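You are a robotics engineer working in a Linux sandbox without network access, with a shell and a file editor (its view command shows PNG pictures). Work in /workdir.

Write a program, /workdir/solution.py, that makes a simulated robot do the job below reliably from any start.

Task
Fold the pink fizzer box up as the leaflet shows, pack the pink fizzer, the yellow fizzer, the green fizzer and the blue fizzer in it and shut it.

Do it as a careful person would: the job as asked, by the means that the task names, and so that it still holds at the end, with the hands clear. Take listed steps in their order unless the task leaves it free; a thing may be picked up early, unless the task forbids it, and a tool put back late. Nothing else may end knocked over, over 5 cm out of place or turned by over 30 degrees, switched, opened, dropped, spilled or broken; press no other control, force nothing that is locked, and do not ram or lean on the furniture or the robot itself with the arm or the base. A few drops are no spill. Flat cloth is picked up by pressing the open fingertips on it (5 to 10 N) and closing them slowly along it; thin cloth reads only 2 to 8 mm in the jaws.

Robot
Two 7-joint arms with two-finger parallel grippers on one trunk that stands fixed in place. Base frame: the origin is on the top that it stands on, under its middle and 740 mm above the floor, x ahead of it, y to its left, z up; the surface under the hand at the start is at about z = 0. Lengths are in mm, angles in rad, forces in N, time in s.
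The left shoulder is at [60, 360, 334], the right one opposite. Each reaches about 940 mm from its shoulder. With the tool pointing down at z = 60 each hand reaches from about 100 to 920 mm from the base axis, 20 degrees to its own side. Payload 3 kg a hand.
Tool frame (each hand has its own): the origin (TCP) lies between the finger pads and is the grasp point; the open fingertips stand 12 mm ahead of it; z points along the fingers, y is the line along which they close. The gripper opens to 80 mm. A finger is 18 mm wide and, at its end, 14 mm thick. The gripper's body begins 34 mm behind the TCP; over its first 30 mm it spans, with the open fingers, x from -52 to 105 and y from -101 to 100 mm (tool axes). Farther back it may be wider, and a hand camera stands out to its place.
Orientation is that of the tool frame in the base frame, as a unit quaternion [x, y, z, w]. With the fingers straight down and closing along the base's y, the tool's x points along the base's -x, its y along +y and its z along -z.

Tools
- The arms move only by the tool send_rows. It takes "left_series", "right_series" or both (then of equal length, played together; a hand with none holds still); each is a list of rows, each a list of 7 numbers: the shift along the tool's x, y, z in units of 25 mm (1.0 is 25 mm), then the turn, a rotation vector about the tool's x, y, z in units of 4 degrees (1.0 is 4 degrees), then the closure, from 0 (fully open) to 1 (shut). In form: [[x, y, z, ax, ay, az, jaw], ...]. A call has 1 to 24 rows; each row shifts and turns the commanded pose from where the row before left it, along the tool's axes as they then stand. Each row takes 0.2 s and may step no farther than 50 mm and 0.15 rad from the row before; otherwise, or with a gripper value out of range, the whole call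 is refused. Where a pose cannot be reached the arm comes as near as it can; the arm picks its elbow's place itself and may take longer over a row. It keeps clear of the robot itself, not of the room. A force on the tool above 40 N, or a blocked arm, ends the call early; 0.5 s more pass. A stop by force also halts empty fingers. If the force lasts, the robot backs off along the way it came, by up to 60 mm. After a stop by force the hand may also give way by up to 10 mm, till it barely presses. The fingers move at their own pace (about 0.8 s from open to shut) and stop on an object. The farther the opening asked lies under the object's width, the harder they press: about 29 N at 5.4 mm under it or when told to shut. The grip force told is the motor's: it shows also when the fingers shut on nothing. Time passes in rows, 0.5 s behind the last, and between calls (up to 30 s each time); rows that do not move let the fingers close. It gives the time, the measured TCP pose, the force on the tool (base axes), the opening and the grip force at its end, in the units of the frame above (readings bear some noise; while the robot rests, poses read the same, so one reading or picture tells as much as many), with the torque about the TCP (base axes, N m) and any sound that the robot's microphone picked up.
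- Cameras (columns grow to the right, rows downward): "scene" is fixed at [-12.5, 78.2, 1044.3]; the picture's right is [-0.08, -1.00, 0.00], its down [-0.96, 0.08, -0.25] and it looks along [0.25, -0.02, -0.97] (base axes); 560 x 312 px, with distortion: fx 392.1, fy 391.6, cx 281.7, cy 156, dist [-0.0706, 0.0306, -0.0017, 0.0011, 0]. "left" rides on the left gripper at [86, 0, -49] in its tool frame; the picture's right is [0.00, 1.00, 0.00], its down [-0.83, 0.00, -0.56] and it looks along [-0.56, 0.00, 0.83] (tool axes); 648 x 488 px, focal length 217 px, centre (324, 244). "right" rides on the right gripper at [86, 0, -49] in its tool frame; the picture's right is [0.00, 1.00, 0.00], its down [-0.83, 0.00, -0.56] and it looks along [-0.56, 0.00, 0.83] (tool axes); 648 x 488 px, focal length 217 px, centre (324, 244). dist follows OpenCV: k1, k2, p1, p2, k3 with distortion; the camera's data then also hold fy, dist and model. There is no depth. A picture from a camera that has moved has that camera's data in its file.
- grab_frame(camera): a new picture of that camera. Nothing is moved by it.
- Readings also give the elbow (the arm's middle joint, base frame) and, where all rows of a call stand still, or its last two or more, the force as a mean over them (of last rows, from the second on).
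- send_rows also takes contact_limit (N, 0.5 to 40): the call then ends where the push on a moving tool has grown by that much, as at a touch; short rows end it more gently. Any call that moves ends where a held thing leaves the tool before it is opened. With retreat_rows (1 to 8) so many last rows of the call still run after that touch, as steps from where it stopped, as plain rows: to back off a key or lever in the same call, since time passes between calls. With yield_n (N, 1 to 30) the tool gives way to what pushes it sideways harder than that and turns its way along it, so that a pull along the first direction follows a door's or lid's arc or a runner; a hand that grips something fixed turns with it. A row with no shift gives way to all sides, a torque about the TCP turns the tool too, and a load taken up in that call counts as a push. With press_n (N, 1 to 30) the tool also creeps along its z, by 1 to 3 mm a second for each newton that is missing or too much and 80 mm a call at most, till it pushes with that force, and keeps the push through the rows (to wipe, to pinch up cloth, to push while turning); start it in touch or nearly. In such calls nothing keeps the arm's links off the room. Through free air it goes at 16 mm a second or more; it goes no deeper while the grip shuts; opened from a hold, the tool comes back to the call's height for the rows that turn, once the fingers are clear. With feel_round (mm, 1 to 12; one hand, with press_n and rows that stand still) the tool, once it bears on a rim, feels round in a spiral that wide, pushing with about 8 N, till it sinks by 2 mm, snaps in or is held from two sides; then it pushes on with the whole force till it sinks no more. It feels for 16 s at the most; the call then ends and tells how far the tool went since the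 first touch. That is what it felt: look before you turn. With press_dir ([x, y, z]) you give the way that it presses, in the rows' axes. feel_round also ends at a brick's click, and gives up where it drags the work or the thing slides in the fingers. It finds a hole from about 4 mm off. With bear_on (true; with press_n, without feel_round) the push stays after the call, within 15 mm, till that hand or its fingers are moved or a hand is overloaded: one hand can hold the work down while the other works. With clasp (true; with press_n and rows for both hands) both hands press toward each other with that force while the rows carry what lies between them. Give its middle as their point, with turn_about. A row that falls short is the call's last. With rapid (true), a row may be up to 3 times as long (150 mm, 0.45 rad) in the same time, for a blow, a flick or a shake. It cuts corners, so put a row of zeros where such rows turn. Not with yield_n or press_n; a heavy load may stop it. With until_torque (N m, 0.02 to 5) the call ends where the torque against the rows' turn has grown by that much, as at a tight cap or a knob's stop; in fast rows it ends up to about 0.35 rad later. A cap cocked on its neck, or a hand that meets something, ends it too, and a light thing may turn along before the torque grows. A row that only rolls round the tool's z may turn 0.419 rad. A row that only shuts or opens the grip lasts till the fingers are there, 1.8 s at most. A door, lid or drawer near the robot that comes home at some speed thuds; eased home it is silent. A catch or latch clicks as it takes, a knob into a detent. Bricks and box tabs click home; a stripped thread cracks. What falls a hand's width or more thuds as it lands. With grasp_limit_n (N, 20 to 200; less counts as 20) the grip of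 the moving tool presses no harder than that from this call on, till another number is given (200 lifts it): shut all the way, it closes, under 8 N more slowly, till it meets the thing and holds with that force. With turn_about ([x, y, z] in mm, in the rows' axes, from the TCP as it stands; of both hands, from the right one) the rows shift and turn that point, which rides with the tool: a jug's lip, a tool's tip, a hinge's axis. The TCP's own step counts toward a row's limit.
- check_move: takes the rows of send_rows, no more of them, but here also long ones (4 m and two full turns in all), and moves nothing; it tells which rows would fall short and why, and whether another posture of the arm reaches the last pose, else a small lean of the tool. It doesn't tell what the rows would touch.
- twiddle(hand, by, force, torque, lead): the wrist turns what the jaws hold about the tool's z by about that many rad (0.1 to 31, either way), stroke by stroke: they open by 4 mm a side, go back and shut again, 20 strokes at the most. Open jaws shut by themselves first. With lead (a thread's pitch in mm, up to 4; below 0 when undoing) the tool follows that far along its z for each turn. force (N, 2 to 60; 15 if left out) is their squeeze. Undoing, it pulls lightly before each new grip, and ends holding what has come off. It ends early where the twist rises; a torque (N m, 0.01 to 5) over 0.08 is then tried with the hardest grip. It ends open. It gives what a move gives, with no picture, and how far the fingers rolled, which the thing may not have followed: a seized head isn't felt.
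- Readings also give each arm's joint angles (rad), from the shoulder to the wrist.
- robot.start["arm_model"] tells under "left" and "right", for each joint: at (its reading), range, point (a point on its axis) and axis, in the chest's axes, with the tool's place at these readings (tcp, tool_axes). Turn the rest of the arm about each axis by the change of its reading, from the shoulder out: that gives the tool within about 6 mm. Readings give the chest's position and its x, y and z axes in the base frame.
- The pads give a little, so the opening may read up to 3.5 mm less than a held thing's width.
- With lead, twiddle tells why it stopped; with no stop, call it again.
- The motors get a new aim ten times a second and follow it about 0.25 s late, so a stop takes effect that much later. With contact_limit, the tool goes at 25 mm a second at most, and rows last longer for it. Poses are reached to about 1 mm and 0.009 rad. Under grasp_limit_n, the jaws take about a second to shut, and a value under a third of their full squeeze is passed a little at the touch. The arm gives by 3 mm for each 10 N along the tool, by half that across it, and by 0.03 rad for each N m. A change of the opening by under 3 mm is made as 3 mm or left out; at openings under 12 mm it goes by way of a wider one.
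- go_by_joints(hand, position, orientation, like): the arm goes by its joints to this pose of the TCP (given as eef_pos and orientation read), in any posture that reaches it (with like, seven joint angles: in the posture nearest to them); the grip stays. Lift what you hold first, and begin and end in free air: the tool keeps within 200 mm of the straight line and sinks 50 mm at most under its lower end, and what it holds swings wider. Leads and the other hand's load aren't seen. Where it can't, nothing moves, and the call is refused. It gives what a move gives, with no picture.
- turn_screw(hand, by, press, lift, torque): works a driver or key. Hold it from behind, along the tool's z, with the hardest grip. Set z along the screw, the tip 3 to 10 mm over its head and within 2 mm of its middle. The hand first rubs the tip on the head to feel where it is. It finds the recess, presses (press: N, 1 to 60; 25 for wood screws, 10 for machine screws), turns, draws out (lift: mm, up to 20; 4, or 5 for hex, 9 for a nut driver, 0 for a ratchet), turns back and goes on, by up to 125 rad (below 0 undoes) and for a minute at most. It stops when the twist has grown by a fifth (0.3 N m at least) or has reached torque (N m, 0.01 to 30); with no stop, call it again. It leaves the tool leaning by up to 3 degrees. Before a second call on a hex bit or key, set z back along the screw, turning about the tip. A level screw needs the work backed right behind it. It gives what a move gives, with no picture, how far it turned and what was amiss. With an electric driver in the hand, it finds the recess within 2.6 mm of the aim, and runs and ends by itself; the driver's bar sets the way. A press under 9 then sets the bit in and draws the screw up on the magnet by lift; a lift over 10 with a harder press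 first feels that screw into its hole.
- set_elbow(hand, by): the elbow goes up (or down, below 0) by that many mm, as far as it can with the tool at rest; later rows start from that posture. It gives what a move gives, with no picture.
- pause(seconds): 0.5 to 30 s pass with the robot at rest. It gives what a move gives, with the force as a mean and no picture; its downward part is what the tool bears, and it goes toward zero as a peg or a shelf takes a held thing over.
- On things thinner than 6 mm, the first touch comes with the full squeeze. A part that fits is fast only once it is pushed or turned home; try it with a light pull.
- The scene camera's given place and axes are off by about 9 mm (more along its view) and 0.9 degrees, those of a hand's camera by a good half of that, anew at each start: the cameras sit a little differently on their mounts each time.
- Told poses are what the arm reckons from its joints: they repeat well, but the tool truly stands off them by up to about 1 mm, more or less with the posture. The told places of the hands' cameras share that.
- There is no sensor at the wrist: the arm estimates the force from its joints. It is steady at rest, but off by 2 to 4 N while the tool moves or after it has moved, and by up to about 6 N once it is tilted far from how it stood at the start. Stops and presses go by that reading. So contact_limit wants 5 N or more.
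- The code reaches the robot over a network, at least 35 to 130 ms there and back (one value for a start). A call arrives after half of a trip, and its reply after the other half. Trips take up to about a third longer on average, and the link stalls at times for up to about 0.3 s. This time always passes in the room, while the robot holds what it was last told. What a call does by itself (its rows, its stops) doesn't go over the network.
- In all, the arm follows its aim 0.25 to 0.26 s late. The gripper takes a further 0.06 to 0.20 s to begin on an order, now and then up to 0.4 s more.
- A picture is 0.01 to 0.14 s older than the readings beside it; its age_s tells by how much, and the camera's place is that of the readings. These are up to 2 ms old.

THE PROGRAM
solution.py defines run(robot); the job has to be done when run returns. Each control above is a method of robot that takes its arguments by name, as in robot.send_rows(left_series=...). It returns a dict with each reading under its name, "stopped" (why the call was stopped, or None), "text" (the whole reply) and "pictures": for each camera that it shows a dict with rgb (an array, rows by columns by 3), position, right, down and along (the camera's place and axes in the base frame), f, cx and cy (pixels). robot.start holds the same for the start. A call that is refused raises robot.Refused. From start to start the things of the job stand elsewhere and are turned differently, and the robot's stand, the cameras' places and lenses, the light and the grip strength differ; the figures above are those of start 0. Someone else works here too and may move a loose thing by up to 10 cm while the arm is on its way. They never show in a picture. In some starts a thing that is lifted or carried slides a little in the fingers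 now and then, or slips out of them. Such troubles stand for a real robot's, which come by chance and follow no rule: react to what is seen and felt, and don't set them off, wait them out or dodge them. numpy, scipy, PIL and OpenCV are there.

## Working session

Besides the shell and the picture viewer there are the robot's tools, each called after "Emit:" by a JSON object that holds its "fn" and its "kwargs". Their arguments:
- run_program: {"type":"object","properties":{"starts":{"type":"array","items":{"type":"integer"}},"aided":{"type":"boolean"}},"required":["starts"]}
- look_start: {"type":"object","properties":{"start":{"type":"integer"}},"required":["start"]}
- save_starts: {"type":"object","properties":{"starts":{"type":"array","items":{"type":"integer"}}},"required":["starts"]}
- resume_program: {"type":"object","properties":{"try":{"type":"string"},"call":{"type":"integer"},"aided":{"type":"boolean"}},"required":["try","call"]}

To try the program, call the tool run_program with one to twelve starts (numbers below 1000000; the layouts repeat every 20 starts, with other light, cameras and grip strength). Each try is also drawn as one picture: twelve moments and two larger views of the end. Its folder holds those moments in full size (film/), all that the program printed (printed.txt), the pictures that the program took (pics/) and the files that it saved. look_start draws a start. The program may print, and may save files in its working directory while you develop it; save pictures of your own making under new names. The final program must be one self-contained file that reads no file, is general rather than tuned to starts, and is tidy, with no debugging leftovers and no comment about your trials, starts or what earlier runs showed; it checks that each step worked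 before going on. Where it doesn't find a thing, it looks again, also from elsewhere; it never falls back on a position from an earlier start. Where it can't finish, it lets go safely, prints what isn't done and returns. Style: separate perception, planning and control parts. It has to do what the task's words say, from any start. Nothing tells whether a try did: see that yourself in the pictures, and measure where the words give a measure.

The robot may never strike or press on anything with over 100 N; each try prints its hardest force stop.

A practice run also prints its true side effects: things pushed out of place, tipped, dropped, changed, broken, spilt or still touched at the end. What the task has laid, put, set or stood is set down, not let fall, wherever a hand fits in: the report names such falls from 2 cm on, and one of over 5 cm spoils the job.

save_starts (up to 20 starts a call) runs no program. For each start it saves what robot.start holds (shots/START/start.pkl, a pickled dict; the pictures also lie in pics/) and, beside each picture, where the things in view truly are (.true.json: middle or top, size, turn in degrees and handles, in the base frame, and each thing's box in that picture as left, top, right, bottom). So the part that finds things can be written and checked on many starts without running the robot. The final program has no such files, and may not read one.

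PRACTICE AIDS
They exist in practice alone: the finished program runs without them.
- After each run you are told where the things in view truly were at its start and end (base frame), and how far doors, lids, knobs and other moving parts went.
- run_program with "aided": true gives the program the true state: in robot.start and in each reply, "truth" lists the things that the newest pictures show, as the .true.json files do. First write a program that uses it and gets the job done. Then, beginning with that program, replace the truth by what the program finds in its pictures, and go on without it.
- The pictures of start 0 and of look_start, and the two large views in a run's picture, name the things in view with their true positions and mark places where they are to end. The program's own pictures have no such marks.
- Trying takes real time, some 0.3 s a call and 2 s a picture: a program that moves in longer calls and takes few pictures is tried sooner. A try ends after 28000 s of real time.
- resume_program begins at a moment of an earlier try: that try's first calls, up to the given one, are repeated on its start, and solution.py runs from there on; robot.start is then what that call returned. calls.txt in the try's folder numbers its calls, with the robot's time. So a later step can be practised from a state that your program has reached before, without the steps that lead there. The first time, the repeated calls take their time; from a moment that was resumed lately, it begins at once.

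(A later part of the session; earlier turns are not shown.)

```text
truly, parts that move: pink fizzer box left front ear turns from 90 (shut) to 0 (open) degrees: -0 at the start, -8.1 to 146.7 on the way, 89.5 at the end; pink fizzer box inner wall turns from 90 (shut) to 0 (open) degrees: 0 at the start, 0 to 109.6 on the way, 93.2 at the end; pink fizzer box left side turns from 90 (shut) to 0 (open) degrees: 0 at the start, 0 to 140.1 on the way, 89.6 at the end; pink fizzer box wall top turns from 90 (shut) to 0 (open) degrees: -0 at the start, -0 to 98 on the way, 85.8 at the end; pink fizzer box front wall turns from 90 (shut) to 0 (open) degrees: -0 at the start, -0.1 to 91.5 on the way, 89.3 at the end; pink fizzer box right front ear turns from 90 (shut) to 0 (open) degrees: -0 at the start, -0.1 to 143.9 on the way, 90.3 at the end; pink fizzer box left back ear turns from 90 (shut) to 0 (open) degrees: 0 at the start, -8.5 to 149.8 on the way, 89.3 at the end; pink fizzer box left lid wing turns from 90 (shut) to 0 (open) degrees: 0 at the start, 0 to 156.7 on the way, 93.2 at the end
While folding the right lid wing up: the right lid wing slipped off the pad
The box is folded, packed and shut.

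start 145: the program ran to its end; ended at 1322 s after 694 calls; force stops 1, the hardest at 40 N; side effects: none; picture: runs/116_start145/film.png
truly, at the start (base frame, mm): pink fizzer box middle [275.0, -85.0, 2.0], turned -117.0 degrees; pink fizzer middle [184.0, 283.0, 13.0], turned -51.0 degrees; pink fizzer box inside top [277.0, -86.0, 3.0], turned -117.0 degrees; yellow fizzer middle [233.0, 225.0, 13.0], turned -51.0 degrees; green fizzer middle [243.0, 332.0, 13.0], turned -51.0 degrees; blue fizzer middle [291.0, 273.0, 13.0], turned -51.0 degrees; fizzer box leaflet middle [570.0, 179.0, 133.0], turned -92.0 degrees; pink fizzer box left lid wing middle [486.0, -87.0, 2.0], turned to 0.0 degrees (shut 90.0, open 0.0); fizzer tray middle [238.0, 278.0, 6.0], turned -51.0 degrees; pink fizzer box left back ear middle [407.0, -36.0, 2.0], turned to 0.0 degrees (shut 90.0, open 0.0); pink fizzer box lid middle [441.0, -169.0, 2.0], turned to 0.0 degrees (shut 90.0, open 0.0); pink fizzer box lid flap middle [518.0, -208.0, 2.0], turned to 0.0 degrees (shut 90.0, open 0.0); pink fizzer box left side middle [322.0, 7.0, 2.0], turned to 0.0 degrees (shut 90.0, open 0.0); pink fizzer box back wall middle [361.0, -128.0, 2.0], turned to -0.0 degrees (shut 90.0, open 0.0); pink fizzer box right lid wing middle [401.0, -253.0, 2.0], turned to 0.0 degrees (shut 90.0, open 0.0); pink fizzer box left front ear middle [235.0, 51.0, 2.0], turned to -0.0 degrees (shut 90.0, open 0.0)
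truly, at the end (base frame, mm): pink fizzer box inside top [311.0, -76.0, 3.0], turned -162.0 degrees; pink fizzer box back wall middle [333.0, -146.0, 23.0], turned to 87.2 degrees (shut 90.0, open 0.0); pink fizzer box wall top middle [288.0, -6.0, 45.0], turned to 84.9 degrees (shut 90.0, open 0.0); pink fizzer box lid middle [312.0, -81.0, 42.0], turned to 94.6 degrees (shut 90.0, open 0.0); pink fizzer box front wall middle [287.0, -3.0, 23.0], turned to 89.3 degrees (shut 90.0, open 0.0); pink fizzer box inner wall middle [289.0, -10.0, 24.0], turned to 94.1 degrees (shut 90.0, open 0.0); fizzer box leaflet middle [570.0, 179.0, 133.0], turned -92.0 degrees; pink fizzer box lid flap middle [291.0, -14.0, 23.0], turned to 85.0 degrees (shut 90.0, open 0.0); pink fizzer box left lid wing middle [383.0, -55.0, 26.0], turned to 95.3 degrees (shut 90.0, open 0.0); pink fizzer box left side middle [388.0, -49.0, 23.0], turned to 89.6 degrees (shut 90.0, open 0.0); pink fizzer box right lid wing middle [238.0, -102.0, 26.0], turned to 88.1 degrees (shut 90.0, open 0.0); pink fizzer box right side middle [232.0, -99.0, 23.0], turned to 89.6 degrees (shut 90.0, open 0.0); fizzer tray middle [237.0, 277.0, 6.0], turned -51.0 degrees; purple t-shirt middle [574.0, -416.0, 28.0], its own corners (two of the hem, then the upper outer ends) [[545.0, -433.0, 7.0], [570.0, -439.0, 1.0], [634.0, -508.0, 1.0], [549.0, -322.0, 2.0]], the middle of its top edge [619.0, -405.0, 2.0], 22% lying open
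truly, parts that move: pink fizzer box left lid wing turns from 90 (shut) to 0 (open) degrees: 0 at the start, 0 to 159.5 on the way, 95.3 at the end; pink fizzer box left back ear turns from 90 (shut) to 0 (open) degrees: 0 at the start, -9.1 to 147.3 on the way, 89.3 at the end; pink fizzer box lid turns from 90 (shut) to 0 (open) degrees: 0 at the start, -0.1 to 94.6 on the way, 94.6 at the end; pink fizzer box lid flap turns from 90 (shut) to 0 (open) degrees: 0 at the start, 0 to 115.6 on the way, 85 at the end; pink fizzer box left side turns from 90 (shut) to 0 (open) degrees: 0 at the start, 0 to 140.4 on the way, 89.6 at the end; pink fizzer box back wall turns from 90 (shut) to 0 (open) degrees: -0 at the start, -1.5 to 90.6 on the way, 87.2 at the end; pink fizzer box right lid wing turns from 90 (shut) to 0 (open) degrees: 0 at the start, 0 to 148.6 on the way, 88.1 at the end; pink fizzer box left front ear turns from 90 (shut) to 0 (open) degrees: -0 at the start, -8.8 to 144 on the way, 89.5 at the end
The box is folded, packed and shut.

start 146: the program ran to its end; ended at 1354 s after 699 calls; force stops 0; side effects: none; picture: runs/116_start146/film.png
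truly, at the start (base frame, mm): pink fizzer box middle [234.0, -74.0, 2.0], turned 157.0 degrees; pink fizzer middle [323.0, 290.0, 13.0], turned 141.0 degrees; pink fizzer box inside top [233.0, -76.0, 3.0], turned 157.0 degrees; yellow fizzer middle [264.0, 338.0, 13.0], turned 141.0 degrees; green fizzer middle [275.0, 231.0, 13.0], turned 141.0 degrees; blue fizzer middle [216.0, 278.0, 13.0], turned 141.0 degrees; fizzer box leaflet middle [547.0, 188.0, 133.0], turned -81.0 degrees; fizzer tray middle [269.0, 284.0, 6.0], turned 141.0 degrees; pink fizzer box left front ear middle [366.0, -24.0, 2.0], turned to -0.0 degrees (shut 90.0, open 0.0); pink fizzer box inner wall middle [290.0, 60.0, 2.0], turned to 0.0 degrees (shut 90.0, open 0.0); pink fizzer box left side middle [329.0, -114.0, 2.0], turned to 0.0 degrees (shut 90.0, open 0.0); pink fizzer box wall top middle [280.0, 37.0, 2.0], turned to -0.0 degrees (shut 90.0, open 0.0)
truly, at the end (base frame, mm): pink fizzer box inside top [310.0, -73.0, 3.0], turned -160.0 degrees; pink fizzer box back wall middle [335.0, -142.0, 23.0], turned to 87.2 degrees (shut 90.0, open 0.0); pink fizzer box wall top middle [285.0, -5.0, 45.0], turned to 86.0 degrees (shut 90.0, open 0.0); fizzer box leaflet middle [547.0, 188.0, 133.0], turned -81.0 degrees; pink fizzer box lid middle [312.0, -78.0, 43.0], turned to 93.9 degrees (shut 90.0, open 0.0); pink fizzer box front wall middle [284.0, -2.0, 23.0], turned to 89.3 degrees (shut 90.0, open 0.0); pink fizzer box inner wall middle [286.0, -8.0, 24.0], turned to 93.0 degrees (shut 90.0, open 0.0); pink fizzer box lid flap middle [288.0, -13.0, 25.0], turned to 85.7 degrees (shut 90.0, open 0.0); pink fizzer box left lid wing middle [383.0, -50.0, 27.0], turned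 to 90.5 degrees (shut 90.0, open 0.0); pink fizzer box left side middle [386.0, -44.0, 23.0], turned to 89.6 degrees (shut 90.0, open 0.0); pink fizzer box right lid wing middle [239.0, -102.0, 27.0], turned to 91.1 degrees (shut 90.0, open 0.0); pink fizzer box right side middle [232.0, -99.0, 23.0], turned to 89.7 degrees (shut 90.0, open 0.0); fizzer tray middle [270.0, 287.0, 6.0], turned 141.0 degrees; purple t-shirt middle [574.0, -418.0, 29.0], its own corners (two of the hem, then the upper outer ends) [[544.0, -433.0, 7.0], [570.0, -439.0, 1.0], [634.0, -508.0, 1.0], [549.0, -322.0, 2.0]], the middle of its top edge [620.0, -405.0, 2.0], 22% lying open
truly, parts that move: pink fizzer box left front ear turns from 90 (shut) to 0 (open) degrees: -0 at the start, -11.6 to 142.8 on the way, 89.5 at the end; pink fizzer box inner wall turns from 90 (shut) to 0 (open) degrees: 0 at the start, 0 to 109 on the way, 93 at the end; pink fizzer box left side turns from 90 (shut) to 0 (open) degrees: 0 at the start, 0 to 141.7 on the way, 89.6 at the end; pink fizzer box wall top turns from 90 (shut) to 0 (open) degrees: -0 at the start, -0 to 98.3 on the way, 86 at the end; pink fizzer box left back ear turns from 90 (shut) to 0 (open) degrees: 0 at the start, -11.9 to 144.9 on the way, 89.3 at the end; pink fizzer box left lid wing turns from 90 (shut) to 0 (open) degrees: 0 at the start, 0 to 152.7 on the way, 90.5 at the end; pink fizzer box back wall turns from 90 (shut) to 0 (open) degrees: -0 at the start, -1.6 to 90.6 on the way, 87.2 at the end; pink fizzer box lid turns from 90 (shut) to 0 (open) degrees: 0 at the start, -0.2 to 93.9 on the way, 93.9 at the end
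While packing the yellow fizzer: right hand out of reach, approached as far as the arm can: row 2 (row 2: the arm would meet the robot's body; short by 14.0 mm and 0.0 rad)
The box is folded, packed and shut.

start 150: the program ran to its end; ended at 1219 s after 623 calls; force stops 0; side effects: none; picture: runs/116_start150/film.png
truly, at the start (base frame, mm): pink fizzer box middle [318.0, -70.0, 2.0], turned -134.0 degrees; pink fizzer middle [304.0, 262.0, 13.0], turned -67.0 degrees; pink fizzer box inside top [319.0, -72.0, 3.0], turned -134.0 degrees; yellow fizzer middle [334.0, 192.0, 13.0], turned -67.0 degrees; green fizzer middle [373.0, 292.0, 13.0], turned -67.0 degrees; blue fizzer middle [403.0, 222.0, 13.0], turned -67.0 degrees; fizzer box leaflet middle [604.0, 176.0, 133.0], turned -90.0 degrees; pink fizzer box left lid wing middle [518.0, -136.0, 2.0], turned to 0.0 degrees (shut 90.0, open 0.0); pink fizzer box left back ear middle [458.0, -63.0, 2.0], turned to 0.0 degrees (shut 90.0, open 0.0); fizzer tray middle [354.0, 242.0, 6.0], turned -67.0 degrees; pink fizzer box lid middle [451.0, -201.0, 2.0], turned to 0.0 degrees (shut 90.0, open 0.0); pink fizzer box lid flap middle [513.0, -261.0, 2.0], turned to 0.0 degrees (shut 90.0, open 0.0); pink fizzer box left side middle [390.0, 3.0, 2.0], turned to 0.0 degrees (shut 90.0, open 0.0); pink fizzer box back wall middle [387.0, -137.0, 2.0], turned to -0.0 degrees (shut 90.0, open 0.0); pink fizzer box right lid wing middle [388.0, -269.0, 2.0], turned to 0.0 degrees (shut 90.0, open 0.0); purple t-shirt middle [626.0, -422.0, 31.0], its own corners (two of the hem, then the upper outer ends) [[594.0, -433.0, 9.0], [620.0, -440.0, 1.0], [684.0, -508.0, 1.0], [599.0, -322.0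, 2.0]], the middle of its top edge [670.0, -405.0, 2.0], 21% lying open
truly, at the end (base frame, mm): pink fizzer box inside top [325.0, -78.0, 3.0], turned -175.0 degrees; pink fizzer box wall top middle [319.0, -6.0, 45.0], turned to 86.5 degrees (shut 90.0, open 0.0); pink fizzer box back wall middle [331.0, -151.0, 23.0], turned to 87.1 degrees (shut 90.0, open 0.0); pink fizzer box lid middle [325.0, -84.0, 44.0], turned to 93.4 degrees (shut 90.0, open 0.0); pink fizzer box front wall middle [318.0, -2.0, 23.0], turned to 89.3 degrees (shut 90.0, open 0.0); pink fizzer box inner wall middle [319.0, -9.0, 24.0], turned to 92.5 degrees (shut 90.0, open 0.0); pink fizzer box lid flap middle [319.0, -14.0, 26.0], turned to 86.1 degrees (shut 90.0, open 0.0); pink fizzer box left side middle [406.0, -70.0, 23.0], turned to 89.8 degrees (shut 90.0, open 0.0); fizzer tray middle [353.0, 242.0, 6.0], turned -67.0 degrees; fizzer box leaflet middle [604.0, 176.0, 133.0], turned -90.0 degrees; pink fizzer box right side middle [243.0, -83.0, 23.0], turned to 89.4 degrees (shut 90.0, open 0.0); purple t-shirt middle [625.0, -421.0, 29.0], its own corners (two of the hem, then the upper outer ends) [[594.0, -433.0, 8.0], [620.0, -440.0, 1.0], [684.0, -508.0, 1.0], [599.0, -322.0, 2.0]], the middle of its top edge [670.0, -405.0, 2.0], 22% lying open
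truly, parts that move: pink fizzer box left lid wing turns from 90 (shut) to 0 (open) degrees: 0 at the start, -0.1 to 149.9 on the way, 88.8 at the end; pink fizzer box left back ear turns from 90 (shut) to 0 (open) degrees: 0 at the start, -8.9 to 151.1 on the way, 89.3 at the end; pink fizzer box lid turns from 90 (shut) to 0 (open) degrees: 0 at the start, 0 to 93.4 on the way, 93.4 at the end; pink fizzer box lid flap turns from 90 (shut) to 0 (open) degrees: 0 at the start, 0 to 120.9 on the way, 86.1 at the end; pink fizzer box left side turns from 90 (shut) to 0 (open) degrees: 0 at the start, 0 to 140.3 on the way, 89.8 at the end; pink fizzer box back wall turns from 90 (shut) to 0 (open) degrees: -0 at the start, -1.7 to 90.6 on the way, 87.1 at the end; pink fizzer box right lid wing turns from 90 (shut) to 0 (open) degrees: 0 at the start, 0 to 149.8 on the way, 88.9 at the end; pink fizzer box left front ear turns from 90 (shut) to 0 (open) degrees: -0 at the start, -8.5 to 144.5 on the way, 89.5 at the end
While packing the green fizzer: the green fizzer is not in the fingers
The box is folded, packed and shut.

start 151: the program ran to its end; ended at 1197 s after 602 calls; force stops 0; side effects: none; picture: runs/116_start151/film.png
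truly, at the start (base frame, mm): pink fizzer box middle [262.0, 1.0, 2.0], turned -154.0 degrees; pink fizzer middle [386.0, 295.0, 13.0], turned 49.0 degrees; pink fizzer box inside top [262.0, 0.0, 3.0], turned -154.0 degrees; yellow fizzer middle [437.0, 352.0, 13.0], turned 49.0 degrees; green fizzer middle [329.0, 345.0, 13.0], turned 49.0 degrees; blue fizzer middle [380.0, 402.0, 13.0], turned 49.0 degrees; fizzer box leaflet middle [623.0, 221.0, 133.0], turned -90.0 degrees; pink fizzer box left back ear middle [395.0, -40.0, 2.0], turned to 0.0 degrees (shut 90.0, open 0.0); fizzer tray middle [383.0, 348.0, 6.0], turned 49.0 degrees; pink fizzer box left side middle [355.0, 46.0, 2.0], turned to 0.0 degrees (shut 90.0, open 0.0); pink fizzer box left lid wing middle [427.0, -129.0, 2.0], turned to 0.0 degrees (shut 90.0, open 0.0); pink fizzer box left front ear middle [312.0, 134.0, 2.0], turned to -0.0 degrees (shut 90.0, open 0.0); pink fizzer box back wall middle [303.0, -85.0, 2.0], turned to -0.0 degrees (shut 90.0, open 0.0); pink fizzer box lid middle [342.0, -167.0, 2.0], turned to 0.0 degrees (shut 90.0, open 0.0); pink fizzer box lid flap middle [379.0, -244.0, 2.0], turned to 0.0 degrees (shut 90.0, open 0.0); pink fizzer box front wall middle [220.0, 88.0, 2.0], turned to -0.0 degrees (shut 90.0, open 0.0)
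truly, at the end (base frame, mm): pink fizzer box middle [322.0, -71.0, 2.0], turned -169.0 degrees; pink fizzer box inside top [322.0, -72.0, 3.0], turned -169.0 degrees; pink fizzer box wall top middle [308.0, -1.0, 45.0], turned to 85.4 degrees (shut 90.0, open 0.0); pink fizzer box back wall middle [337.0, -145.0, 23.0], turned to 87.0 degrees (shut 90.0, open 0.0); pink fizzer box lid middle [323.0, -78.0, 44.0], turned to 93.0 degrees (shut 90.0, open 0.0); pink fizzer box front wall middle [308.0, 2.0, 23.0], turned to 89.3 degrees (shut 90.0, open 0.0); pink fizzer box lid flap middle [310.0, -9.0, 27.0], turned to 86.4 degrees (shut 90.0, open 0.0); pink fizzer box inner wall middle [309.0, -5.0, 24.0], turned to 93.6 degrees (shut 90.0, open 0.0); pink fizzer box left lid wing middle [399.0, -60.0, 28.0], turned to 89.4 degrees (shut 90.0, open 0.0); pink fizzer box left side middle [402.0, -55.0, 23.0], turned to 89.6 degrees (shut 90.0, open 0.0); pink fizzer box right lid wing middle [248.0, -90.0, 28.0], turned to 91.8 degrees (shut 90.0, open 0.0); pink fizzer box right side middle [242.0, -87.0, 23.0], turned to 89.4 degrees (shut 90.0, open 0.0); fizzer box leaflet middle [623.0, 221.0, 133.0], turned -90.0 degrees; fizzer tray middle [383.0, 348.0, 6.0], turned 49.0 degrees; purple t-shirt middle [626.0, -372.0, 31.0], its own corners (two of the hem, then the upper outer ends) [[594.0, -383.0, 9.0], [620.0, -390.0, 1.0], [684.0, -458.0, 1.0], [599.0, -272.0, 2.0]], the middle of its top edge [670.0, -355.0, 2.0], 21% lying open
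truly, parts that move: pink fizzer box left back ear turns from 90 (shut) to 0 (open) degrees: 0 at the start, -11.1 to 150 on the way, 89.3 at the end; pink fizzer box left side turns from 90 (shut) to 0 (open) degrees: 0 at the start, 0 to 141.4 on the way, 89.6 at the end; pink fizzer box left lid wing turns from 90 (shut) to 0 (open) degrees: 0 at the start, 0 to 150.7 on the way, 89.4 at the end; pink fizzer box left front ear turns from 90 (shut) to 0 (open) degrees: -0 at the start, -10.8 to 144.6 on the way, 89.5 at the end; pink fizzer box back wall turns from 90 (shut) to 0 (open) degrees: -0 at the start, -1.3 to 90.6 on the way, 87 at the end; pink fizzer box lid turns from 90 (shut) to 0 (open) degrees: 0 at the start, -0.1 to 93 on the way, 93 at the end; pink fizzer box lid flap turns from 90 (shut) to 0 (open) degrees: 0 at the start, 0 to 119.1 on the way, 86.4 at the end; pink fizzer box front wall turns from 90 (shut) to 0 (open) degrees: -0 at the start, -0 to 91.3 on the way, 89.3 at the end
The box is folded, packed and shut.

start 153: the program ran to its end; ended at 1167 s after 623 calls; force stops 0; side effects: none; picture: runs/116_start153/film.png
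truly, at the start (base frame, mm): pink fizzer box middle [327.0, -59.0, 2.0], turned 171.0 degrees; pink fizzer middle [332.0, 333.0, 13.0], turned 94.0 degrees; yellow fizzer middle [327.0, 409.0, 13.0], turned 94.0 degrees; green fizzer middle [256.0, 328.0, 13.0], turned 94.0 degrees; blue fizzer middle [251.0, 404.0, 13.0], turned 94.0 degrees; fizzer box leaflet middle [599.0, 249.0, 133.0], turned -88.0 degrees; pink fizzer box left front ear middle [443.0, 22.0, 2.0], turned to -0.0 degrees (shut 90.0, open 0.0); pink fizzer box left side middle [429.0, -75.0, 2.0], turned to 0.0 degrees (shut 90.0, open 0.0); pink fizzer box inner wall middle [349.0, 84.0, 2.0], turned to 0.0 degrees (shut 90.0, open 0.0); pink fizzer box wall top middle [345.0, 60.0, 2.0], turned to -0.0 degrees (shut 90.0, open 0.0); pink fizzer box front wall middle [341.0, 35.0, 2.0], turned to -0.0 degrees (shut 90.0, open 0.0); pink fizzer box left back ear middle [414.0, -169.0, 2.0], turned to 0.0 degrees (shut 90.0, open 0.0); fizzer tray middle [292.0, 368.0, 6.0], turned 94.0 degrees
truly, at the end (base frame, mm): pink fizzer box middle [343.0, -87.0, 2.0], turned -167.0 degrees; pink fizzer box inside top [343.0, -89.0, 3.0], turned -167.0 degrees; pink fizzer box back wall middle [359.0, -160.0, 23.0], turned to 90.0 degrees (shut 90.0, open 0.0); pink fizzer box lid middle [344.0, -92.0, 41.0], turned to 92.7 degrees (shut 90.0, open 0.0); pink fizzer box wall top middle [327.0, -18.0, 45.0], turned to 83.4 degrees (shut 90.0, open 0.0); pink fizzer box front wall middle [327.0, -15.0, 23.0], turned to 89.4 degrees (shut 90.0, open 0.0); pink fizzer box inner wall middle [328.0, -22.0, 24.0], turned to 95.6 degrees (shut 90.0, open 0.0); pink fizzer box left side middle [423.0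, -69.0, 23.0], turned to 89.7 degrees (shut 90.0, open 0.0); pink fizzer box right side middle [263.0, -105.0, 23.0], turned to 89.4 degrees (shut 90.0, open 0.0); fizzer box leaflet middle [599.0, 249.0, 133.0], turned -88.0 degrees; purple t-shirt middle [624.0, -370.0, 30.0], its own corners (two of the hem, then the upper outer ends) [[594.0, -383.0, 8.0], [620.0, -390.0, 1.0], [684.0, -458.0, 1.0], [599.0, -272.0, 2.0]], the middle of its top edge [670.0, -355.0, 2.0], 22% lying open; fizzer tray middle [292.0, 368.0, 6.0], turned 94.0 degrees
truly, parts that move: pink fizzer box left front ear turns from 90 (shut) to 0 (open) degrees: -0 at the start, -8.7 to 143.7 on the way, 89.5 at the end; pink fizzer box left side turns from 90 (shut) to 0 (open) degrees: 0 at the start, 0 to 140.4 on the way, 89.7 at the end; pink fizzer box inner wall turns from 90 (shut) to 0 (open) degrees: 0 at the start, 0 to 110.2 on the way, 95.6 at the end; pink fizzer box wall top turns from 90 (shut) to 0 (open) degrees: -0 at the start, -0 to 97.4 on the way, 83.4 at the end; pink fizzer box front wall turns from 90 (shut) to 0 (open) degrees: -0 at the start, -0.1 to 91.5 on the way, 89.4 at the end; pink fizzer box left back ear turns from 90 (shut) to 0 (open) degrees: 0 at the start, -9.1 to 147 on the way, 89.5 at the end; pink fizzer box left lid wing turns from 90 (shut) to 0 (open) degrees: 0 at the start, 0 to 155.9 on the way, 92.7 at the end; pink fizzer box lid turns from 90 (shut) to 0 (open) degrees: 0 at the start, -0.1 to 92.7 on the way, 92.7 at the end
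The box is folded, packed and shut.

start 155: the program ran to its end; ended at 1572 s after 833 calls; force stops 0; side effects: none; picture: runs/116_start155/film.png
truly, at the start (base frame, mm): pink fizzer box middle [282.0, 145.0, 2.0], turned -114.0 degrees; pink fizzer middle [206.0, 662.0, 13.0], turned -125.0 degrees; pink fizzer box inside top [284.0, 144.0, 3.0], turned -114.0 degrees; yellow fizzer middle [162.0, 600.0, 13.0], turned -125.0 degrees; green fizzer middle [268.0, 618.0, 13.0], turned -125.0 degrees; blue fizzer middle [224.0, 556.0, 13.0], turned -125.0 degrees; pink fizzer box lid flap middle [531.0, 34.0, 3.0], turned to 0.0 degrees (shut 90.0, open 0.0); pink fizzer box left lid wing middle [493.0, 153.0, 2.0], turned to -0.0 degrees (shut 90.0, open 0.0); pink fizzer box lid middle [452.0, 69.0, 2.0], turned to 0.3 degrees (shut 90.0, open 0.0); fizzer tray middle [215.0, 609.0, 6.0], turned -125.0 degrees; purple t-shirt middle [576.0, -122.0, 31.0], its own corners (two of the hem, then the upper outer ends) [[544.0, -133.0, 9.0], [570.0, -140.0, 1.0], [634.0, -208.0, 1.0], [549.0, -22.0, 1.0]], the middle of its top edge [620.0, -105.0, 2.0], 21% lying open; pink fizzer box right lid wing middle [417.0, -17.0, 2.0], turned to -0.0 degrees (shut 90.0, open 0.0); pink fizzer box left back ear middle [411.0, 200.0, 2.0], turned to 0.0 degrees (shut 90.0, open 0.0); pink fizzer box back wall middle [370.0, 106.0, 2.0], turned to 0.2 degrees (shut 90.0, open 0.0); pink fizzer box right back ear middle [327.0, 12.0, 2.0], turned to 0.0 degrees (shut 90.0, open 0.0); pink fizzer box left side middle [325.0, 239.0, 2.0], turned to 0.0 degrees (shut 90.0, open 0.0)
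truly, at the end (base frame, mm): pink fizzer box middle [308.0, -54.0, 2.0], turned -176.0 degrees; pink fizzer box inside top [308.0, -56.0, 3.0], turned -176.0 degrees; pink fizzer box wall top middle [302.0, 16.0, 45.0], turned to 87.0 degrees (shut 90.0, open 0.0); pink fizzer box front wall middle [302.0, 20.0, 23.0], turned to 89.3 degrees (shut 90.0, open 0.0); pink fizzer box inner wall middle [303.0, 13.0, 24.0], turned to 92.0 degrees (shut 90.0, open 0.0); pink fizzer box back wall middle [314.0, -128.0, 23.0], turned to 90.0 degrees (shut 90.0, open 0.0); pink fizzer box lid middle [308.0, -59.0, 41.0], turned to 92.7 degrees (shut 90.0, open 0.0); pink fizzer box left side middle [389.0, -48.0, 23.0], turned to 89.6 degrees (shut 90.0, open 0.0); purple t-shirt middle [575.0, -121.0, 29.0], its own corners (two of the hem, then the upper outer ends) [[544.0, -133.0, 8.0], [570.0, -140.0, 1.0], [634.0, -208.0, 1.0], [549.0, -22.0, 1.0]], the middle of its top edge [619.0, -105.0, 2.0], 22% lying open; pink fizzer box right side middle [226.0, -61.0, 23.0], turned to 89.4 degrees (shut 90.0, open 0.0); fizzer box leaflet middle [548.0, 463.0, 133.0], turned -85.0 degrees
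truly, parts that move: pink fizzer box lid flap turns from 90 (shut) to 0 (open) degrees: 0 at the start, 0 to 123.1 on the way, 87.5 at the end; pink fizzer box left lid wing turns from 90 (shut) to 0 (open) degrees: -0 at the start, -0 to 154.8 on the way, 92 at the end; pink fizzer box lid turns from 90 (shut) to 0 (open) degrees: 0.3 at the start, -0 to 92.7 on the way, 92.7 at the end; pink fizzer box right lid wing turns from 90 (shut) to 0 (open) degrees: -0 at the start, -0.1 to 143.4 on the way, 86.5 at the end; pink fizzer box left back ear turns from 90 (shut) to 0 (open) degrees: 0 at the start, -9.4 to 145.5 on the way, 89.5 at the end; pink fizzer box back wall turns from 90 (shut) to 0 (open) degrees: 0.2 at the start, -1.5 to 90.6 on the way, 90 at the end; pink fizzer box right back ear turns from 90 (shut) to 0 (open) degrees: 0 at the start, -1.3 to 147.3 on the way, 89.5 at the end; pink fizzer box left side turns from 90 (shut) to 0 (open) degrees: 0 at the start, -0.1 to 140.5 on the way, 89.6 at the end
The box is folded, packed and shut.

start 157: the program ran to its end; ended at 1322 s after 698 calls; force stops 0; side effects: none; picture: runs/116_start157/film.png
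truly, at the start (base frame, mm): pink fizzer box middle [325.0, -126.0, 2.0], turned 110.0 degrees; pink fizzer middle [398.0, 326.0, 13.0], turned -180.0 degrees; pink fizzer box inside top [324.0, -127.0, 3.0], turned 110.0 degrees; yellow fizzer middle [322.0, 326.0, 13.0], turned -180.0 degrees; green fizzer middle [398.0, 250.0, 13.0], turned -180.0 degrees; blue fizzer middle [322.0, 250.0, 13.0], turned -180.0 degrees; fizzer box leaflet middle [575.0, 168.0, 133.0], turned -92.0 degrees; pink fizzer box inner wall middle [462.0, -77.0, 2.0], turned to 0.0 degrees (shut 90.0, open 0.0); pink fizzer box wall top middle [439.0, -85.0, 2.0], turned to -0.0 degrees (shut 90.0, open 0.0); pink fizzer box front wall middle [415.0, -94.0, 2.0], turned to -0.0 degrees (shut 90.0, open 0.0); pink fizzer box left front ear middle [453.0, -190.0, 2.0], turned to -0.0 degrees (shut 90.0, open 0.0); pink fizzer box right front ear middle [382.0, 4.0, 2.0], turned to -0.0 degrees (shut 90.0, open 0.0); fizzer tray middle [360.0, 288.0, 6.0], turned -180.0 degrees; pink fizzer box left side middle [361.0, -223.0, 2.0], turned to 0.0 degrees (shut 90.0, open 0.0); pink fizzer box right side middle [290.0, -30.0, 2.0], turned to 0.0 degrees (shut 90.0, open 0.0)
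truly, at the end (base frame, mm): pink fizzer box middle [305.0, -100.0, 2.0], turned -172.0 degrees; pink fizzer box inside top [305.0, -101.0, 3.0], turned -172.0 degrees; pink fizzer box back wall middle [315.0, -174.0, 23.0], turned to 87.1 degrees (shut 90.0, open 0.0); pink fizzer box lid middle [306.0, -107.0, 44.0], turned to 93.6 degrees (shut 90.0, open 0.0); pink fizzer box left side middle [386.0, -88.0, 23.0], turned to 89.6 degrees (shut 90.0, open 0.0); pink fizzer box wall top middle [295.0, -29.0, 45.0], turned to 88.4 degrees (shut 90.0, open 0.0); fizzer box leaflet middle [575.0, 168.0, 133.0], turned -92.0 degrees; pink fizzer box front wall middle [295.0, -26.0, 23.0], turned to 89.3 degrees (shut 90.0, open 0.0); pink fizzer box inner wall middle [296.0, -33.0, 24.0], turned to 90.6 degrees (shut 90.0, open 0.0); pink fizzer box lid flap middle [296.0, -38.0, 26.0], turned to 85.9 degrees (shut 90.0, open 0.0); fizzer tray middle [360.0, 288.0, 6.0], turned -180.0 degrees; pink fizzer box right side middle [224.0, -111.0, 23.0], turned to 89.4 degrees (shut 90.0, open 0.0); purple t-shirt middle [574.0, -416.0, 28.0], its own corners (two of the hem, then the upper outer ends) [[545.0, -432.0, 7.0], [570.0, -439.0, 1.0], [634.0, -508.0, 1.0], [549.0, -322.0, 2.0]], the middle of its top edge [619.0, -405.0, 2.0], 22% lying open
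truly, parts that move: pink fizzer box inner wall turns from 90 (shut) to 0 (open) degrees: 0 at the start, 0 to 109.6 on the way, 90.6 at the end; pink fizzer box wall top turns from 90 (shut) to 0 (open) degrees: -0 at the start, -0 to 98.2 on the way, 88.4 at the end; pink fizzer box front wall turns from 90 (shut) to 0 (open) degrees: -0 at the start, -0.1 to 90.8 on the way, 89.3 at the end; pink fizzer box left front ear turns from 90 (shut) to 0 (open) degrees: -0 at the start, -10.7 to 145.4 on the way, 89.5 at the end; pink fizzer box right front ear turns from 90 (shut) to 0 (open) degrees: -0 at the start, -2.6 to 142.6 on the way, 89.6 at the end; pink fizzer box left side turns from 90 (shut) to 0 (open) degrees: 0 at the start, -0.1 to 141.3 on the way, 89.6 at the end; pink fizzer box right side turns from 90 (shut) to 0 (open) degrees: 0 at the start, 0 to 136.4 on the way, 89.4 at the end; pink fizzer box left back ear turns from 90 (shut) to 0 (open) degrees: 0 at the start, -11 to 147.8 on the way, 89.3 at the end
The box is folded, packed and shut.

start 158: the program ran to its end; ended at 1289 s after 652 calls; force stops 0; side effects: none; picture: runs/116_start158/film.png
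truly, at the start (base frame, mm): pink fizzer box middle [308.0, -162.0, 2.0], turned -124.0 degrees; pink fizzer middle [233.0, 285.0, 13.0], turned -51.0 degrees; yellow fizzer middle [281.0, 226.0, 13.0], turned -51.0 degrees; green fizzer middle [292.0, 333.0, 13.0], turned -51.0 degrees; blue fizzer middle [340.0, 273.0, 13.0], turned -51.0 degrees; fizzer box leaflet middle [550.0, 192.0, 133.0], turned -83.0 degrees; pink fizzer box left lid wing middle [517.0, -191.0, 3.0], turned to -0.0 degrees (shut 90.0, open 0.0); pink fizzer box left back ear middle [445.0, -130.0, 2.0], turned to 0.0 degrees (shut 90.0, open 0.0); pink fizzer box left side middle [366.0, -76.0, 2.0], turned to 0.0 degrees (shut 90.0, open 0.0); fizzer tray middle [286.0, 279.0, 6.0], turned -51.0 degrees; pink fizzer box lid middle [462.0, -266.0, 3.0], turned to 0.6 degrees (shut 90.0, open 0.0); pink fizzer box back wall middle [388.0, -216.0, 2.0], turned to 0.3 degrees (shut 90.0, open 0.0); pink fizzer box lid flap middle [533.0, -315.0, 4.0], turned to 0.0 degrees (shut 90.0, open 0.0)
truly, at the end (base frame, mm): pink fizzer box inside top [326.0, -76.0, 3.0], turned -167.0 degrees; pink fizzer box back wall middle [343.0, -148.0, 23.0], turned to 87.2 degrees (shut 90.0, open 0.0); pink fizzer box wall top middle [310.0, -5.0, 45.0], turned to 88.4 degrees (shut 90.0, open 0.0); pink fizzer box lid middle [328.0, -81.0, 42.0], turned to 94.7 degrees (shut 90.0, open 0.0); fizzer box leaflet middle [550.0, 192.0, 133.0], turned -83.0 degrees; pink fizzer box front wall middle [309.0, -2.0, 23.0], turned to 89.3 degrees (shut 90.0, open 0.0); pink fizzer box inner wall middle [311.0, -9.0, 24.0], turned to 90.6 degrees (shut 90.0, open 0.0); pink fizzer box lid flap middle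 [312.0, -13.0, 23.0], turned to 84.9 degrees (shut 90.0, open 0.0); pink fizzer box left lid wing middle [403.0, -62.0, 26.0], turned to 87.6 degrees (shut 90.0, open 0.0); pink fizzer box left side middle [406.0, -56.0, 23.0], turned to 89.6 degrees (shut 90.0, open 0.0); fizzer tray middle [286.0, 279.0, 6.0], turned -51.0 degrees; pink fizzer box right side middle [247.0, -93.0, 23.0], turned to 89.7 degrees (shut 90.0, open 0.0); purple t-shirt middle [601.0, -438.0, 25.0], its own corners (two of the hem, then the upper outer ends) [[568.0, -451.0, 2.0], [590.0, -469.0, 1.0], [672.0, -550.0, 1.0], [609.0, -336.0, 1.0]], the middle of its top edge [662.0, -442.0, 3.0], 23% lying open
truly, parts that move: pink fizzer box left lid wing turns from 90 (shut) to 0 (open) degrees: -0 at the start, -0 to 147.8 on the way, 87.6 at the end; pink fizzer box left back ear turns from 90 (shut) to 0 (open) degrees: 0 at the start, -10.3 to 150.4 on the way, 89.3 at the end; pink fizzer box left side turns from 90 (shut) to 0 (open) degrees: 0 at the start, 0 to 141 on the way, 89.6 at the end; pink fizzer box lid turns from 90 (shut) to 0 (open) degrees: 0.6 at the start, -0.1 to 94.7 on the way, 94.7 at the end; pink fizzer box back wall turns from 90 (shut) to 0 (open) degrees: 0.3 at the start, -1.5 to 90.6 on the way, 87.2 at the end; pink fizzer box lid flap turns from 90 (shut) to 0 (open) degrees: 0 at the start, -1.8 to 113.8 on the way, 84.9 at the end; pink fizzer box left front ear turns from 90 (shut) to 0 (open) degrees: 0 at the start, -10 to 143.9 on the way, 89.5 at the end; pink fizzer box right lid wing turns from 90 (shut) to 0 (open) degrees: -0 at the start, -0 to 155 on the way, 92.2 at the end
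The box is folded, packed and shut.

start 159: the program ran to its end; ended at 1212 s after 651 calls; force stops 0; side effects: none; picture: runs/116_start159/film.png
truly, at the start (base frame, mm): pink fizzer box middle [261.0, 39.0, 2.0], turned 178.0 degrees; pink fizzer middle [354.0, 387.0, 13.0], turned -151.0 degrees; pink fizzer box inside top [261.0, 37.0, 3.0], turned 178.0 degrees; yellow fizzer middle [287.0, 350.0, 13.0], turned -151.0 degrees; green fizzer middle [391.0, 320.0, 13.0], turned -151.0 degrees; blue fizzer middle [324.0, 283.0, 13.0], turned -151.0 degrees; fizzer box leaflet middle [572.0, 251.0, 133.0], turned -89.0 degrees; pink fizzer box left side middle [364.0, 35.0, 2.0], turned to 0.0 degrees (shut 90.0, open 0.0); pink fizzer box left front ear middle [367.0, 133.0, 2.0], turned to -0.0 degrees (shut 90.0, open 0.0); pink fizzer box left back ear middle [360.0, -60.0, 2.0], turned to 0.0 degrees (shut 90.0, open 0.0); fizzer tray middle [339.0, 335.0, 6.0], turned -151.0 degrees; pink fizzer box left lid wing middle [347.0, -153.0, 2.0], turned to 0.0 degrees (shut 90.0, open 0.0); pink fizzer box front wall middle [264.0, 135.0, 2.0], turned to -0.0 degrees (shut 90.0, open 0.0); pink fizzer box wall top middle [265.0, 160.0, 2.0], turned to -0.0 degrees (shut 90.0, open 0.0); pink fizzer box back wall middle [257.0, -57.0, 2.0], turned to -0.0 degrees (shut 90.0, open 0.0); pink fizzer box inner wall middle [266.0, 184.0, 2.0], turned to 0.0 degrees (shut 90.0, open 0.0)
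truly, at the end (base frame, mm): pink fizzer box middle [316.0, -86.0, 2.0], turned -170.0 degrees; pink fizzer box inside top [316.0, -88.0, 3.0], turned -170.0 degrees; pink fizzer box back wall middle [329.0, -160.0, 23.0], turned to 87.1 degrees (shut 90.0, open 0.0); pink fizzer box wall top middle [304.0, -16.0, 45.0], turned to 85.7 degrees (shut 90.0, open 0.0); pink fizzer box lid middle [317.0, -93.0, 44.0], turned to 93.3 degrees (shut 90.0, open 0.0); pink fizzer box left lid wing middle [392.0, -77.0, 28.0], turned to 90.4 degrees (shut 90.0, open 0.0); pink fizzer box left side middle [396.0, -72.0, 23.0], turned to 89.6 degrees (shut 90.0, open 0.0); pink fizzer box front wall middle [303.0, -13.0, 23.0], turned to 89.3 degrees (shut 90.0, open 0.0); pink fizzer box lid flap middle [305.0, -24.0, 27.0], turned to 86.2 degrees (shut 90.0, open 0.0); pink fizzer box inner wall middle [304.0, -20.0, 24.0], turned to 93.3 degrees (shut 90.0, open 0.0); pink fizzer box right lid wing middle [240.0, -104.0, 28.0], turned to 88.4 degrees (shut 90.0, open 0.0); fizzer box leaflet middle [572.0, 251.0, 133.0], turned -89.0 degrees; pink fizzer box right side middle [235.0, -100.0, 23.0], turned to 89.4 degrees (shut 90.0, open 0.0); purple t-shirt middle [574.0, -368.0, 28.0], its own corners (two of the hem, then the upper outer ends) [[544.0, -383.0, 7.0], [570.0, -389.0, 1.0], [634.0, -458.0, 1.0], [549.0, -272.0, 2.0]], the middle of its top edge [619.0, -355.0, 2.0], 22% lying open; fizzer tray middle [339.0, 336.0, 6.0], turned -151.0 degrees
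truly, parts that move: pink fizzer box left side turns from 90 (shut) to 0 (open) degrees: 0 at the start, 0 to 139.7 on the way, 89.6 at the end; pink fizzer box left front ear turns from 90 (shut) to 0 (open) degrees: -0 at the start, -7.3 to 144.4 on the way, 89.5 at the end; pink fizzer box left back ear turns from 90 (shut) to 0 (open) degrees: 0 at the start, -7.6 to 148.8 on the way, 89.3 at the end; pink fizzer box left lid wing turns from 90 (shut) to 0 (open) degrees: 0 at the start, 0 to 152.3 on the way, 90.4 at the end; pink fizzer box front wall turns from 90 (shut) to 0 (open) degrees: -0 at the start, -0.1 to 91.6 on the way, 89.3 at the end; pink fizzer box wall top turns from 90 (shut) to 0 (open) degrees: -0 at the start, -0 to 97.6 on the way, 85.7 at the end; pink fizzer box back wall turns from 90 (shut) to 0 (open) degrees: -0 at the start, -1.5 to 90.6 on the way, 87.1 at the end; pink fizzer box inner wall turns from 90 (shut) to 0 (open) degrees: 0 at the start, 0 to 107.6 on the way, 93.3 at the end
While packing the pink fizzer: the pink fizzer did not get to the box's floor
While packing the green fizzer: stopped in row 17 (right hand): the held thing left the tool; the commanded pose is now the measured one
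The box is folded, packed and shut.
```

View /workdir/runs/116_start141/film.png

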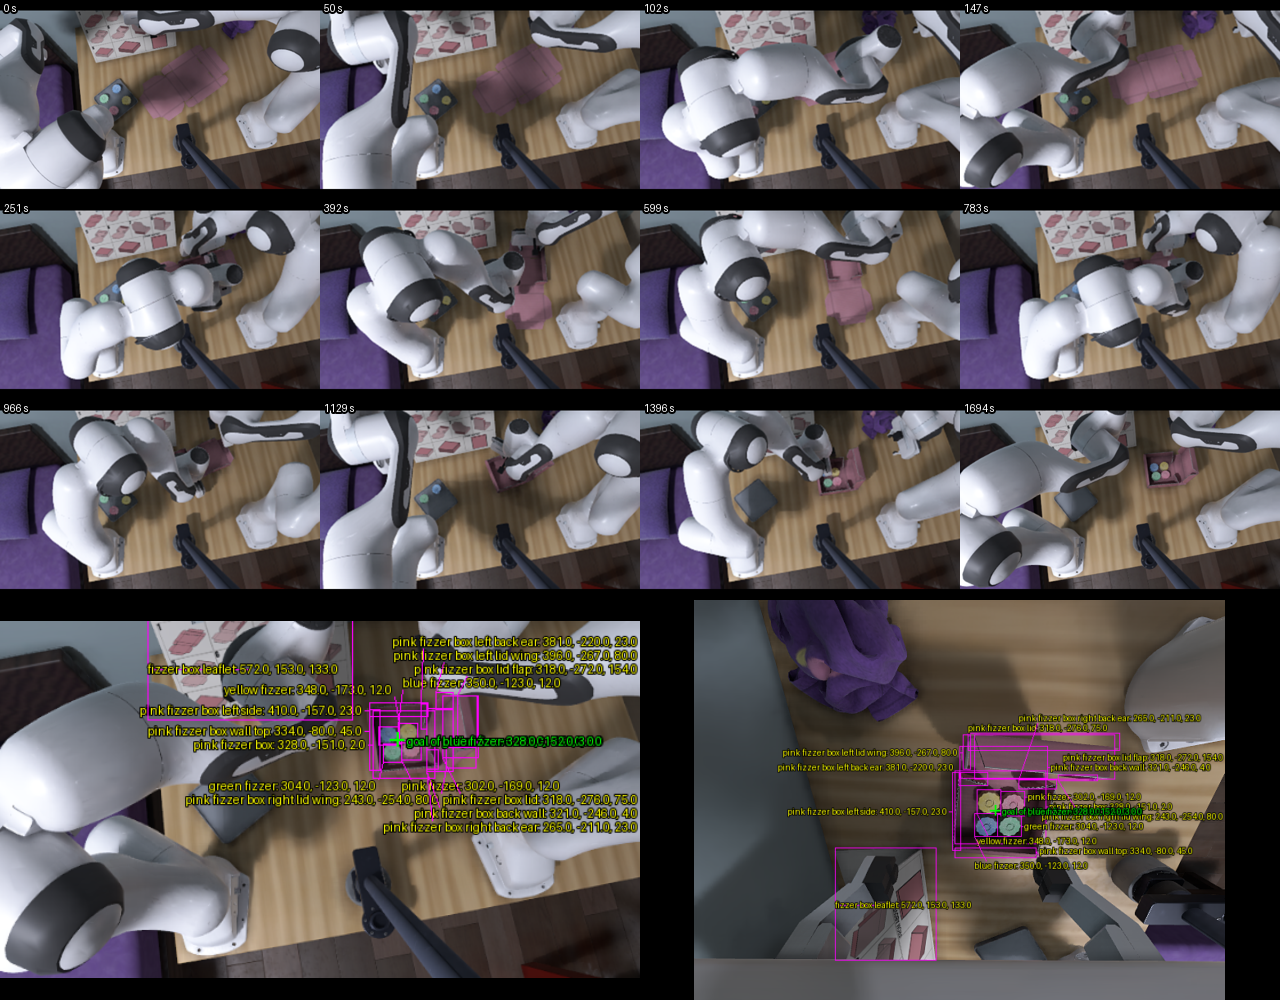

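```bash
cd /workdir; ls runs/116_start141 runs/116_start141/film; ls runs/116_start141/pics | wc -l; grep -n -i "stop\|force" runs/116_start141/calls.txt | cut -c1-200 | tail -30; sed -n 1,5p runs/116_start141/calls.txt | cut -c1-250; cat dev/rs
```

```text
runs/116_start141:
calls.txt
film
film.png
pics
printed.txt
solution.py

runs/116_start141/film:
00_0s.png
01_50s.png
02_102s.png
03_147s.png
04_251s.png
05_392s.png
06_599s.png
07_783s.png
08_966s.png
09_1129s.png
10_1396s.png
11_1694s.png
324
1 1.3 s send_rows
2 3.1 s go_by_joints
3 5.5 s go_by_joints
4 5.6 s grab_frame
5 5.8 s grab_frame
# usage: sh dev/rs <file> <try> <call>: builds solution.py with the job's state at that look
sh dev/mk $1; python3 - $2 $3 >> solution.py <<'P'
import pickle,sys,zlib,base64
S=pickle.load(open('runs/%s/states.pkl'%sys.argv[1],'rb'))[int(sys.argv[2])]
print('import zlib,base64\nSTATE=pickle.loads(zlib.decompress(base64.b64decode(%r)))'%base64.b64encode(zlib.compress(pickle.dumps(S))))
P
```

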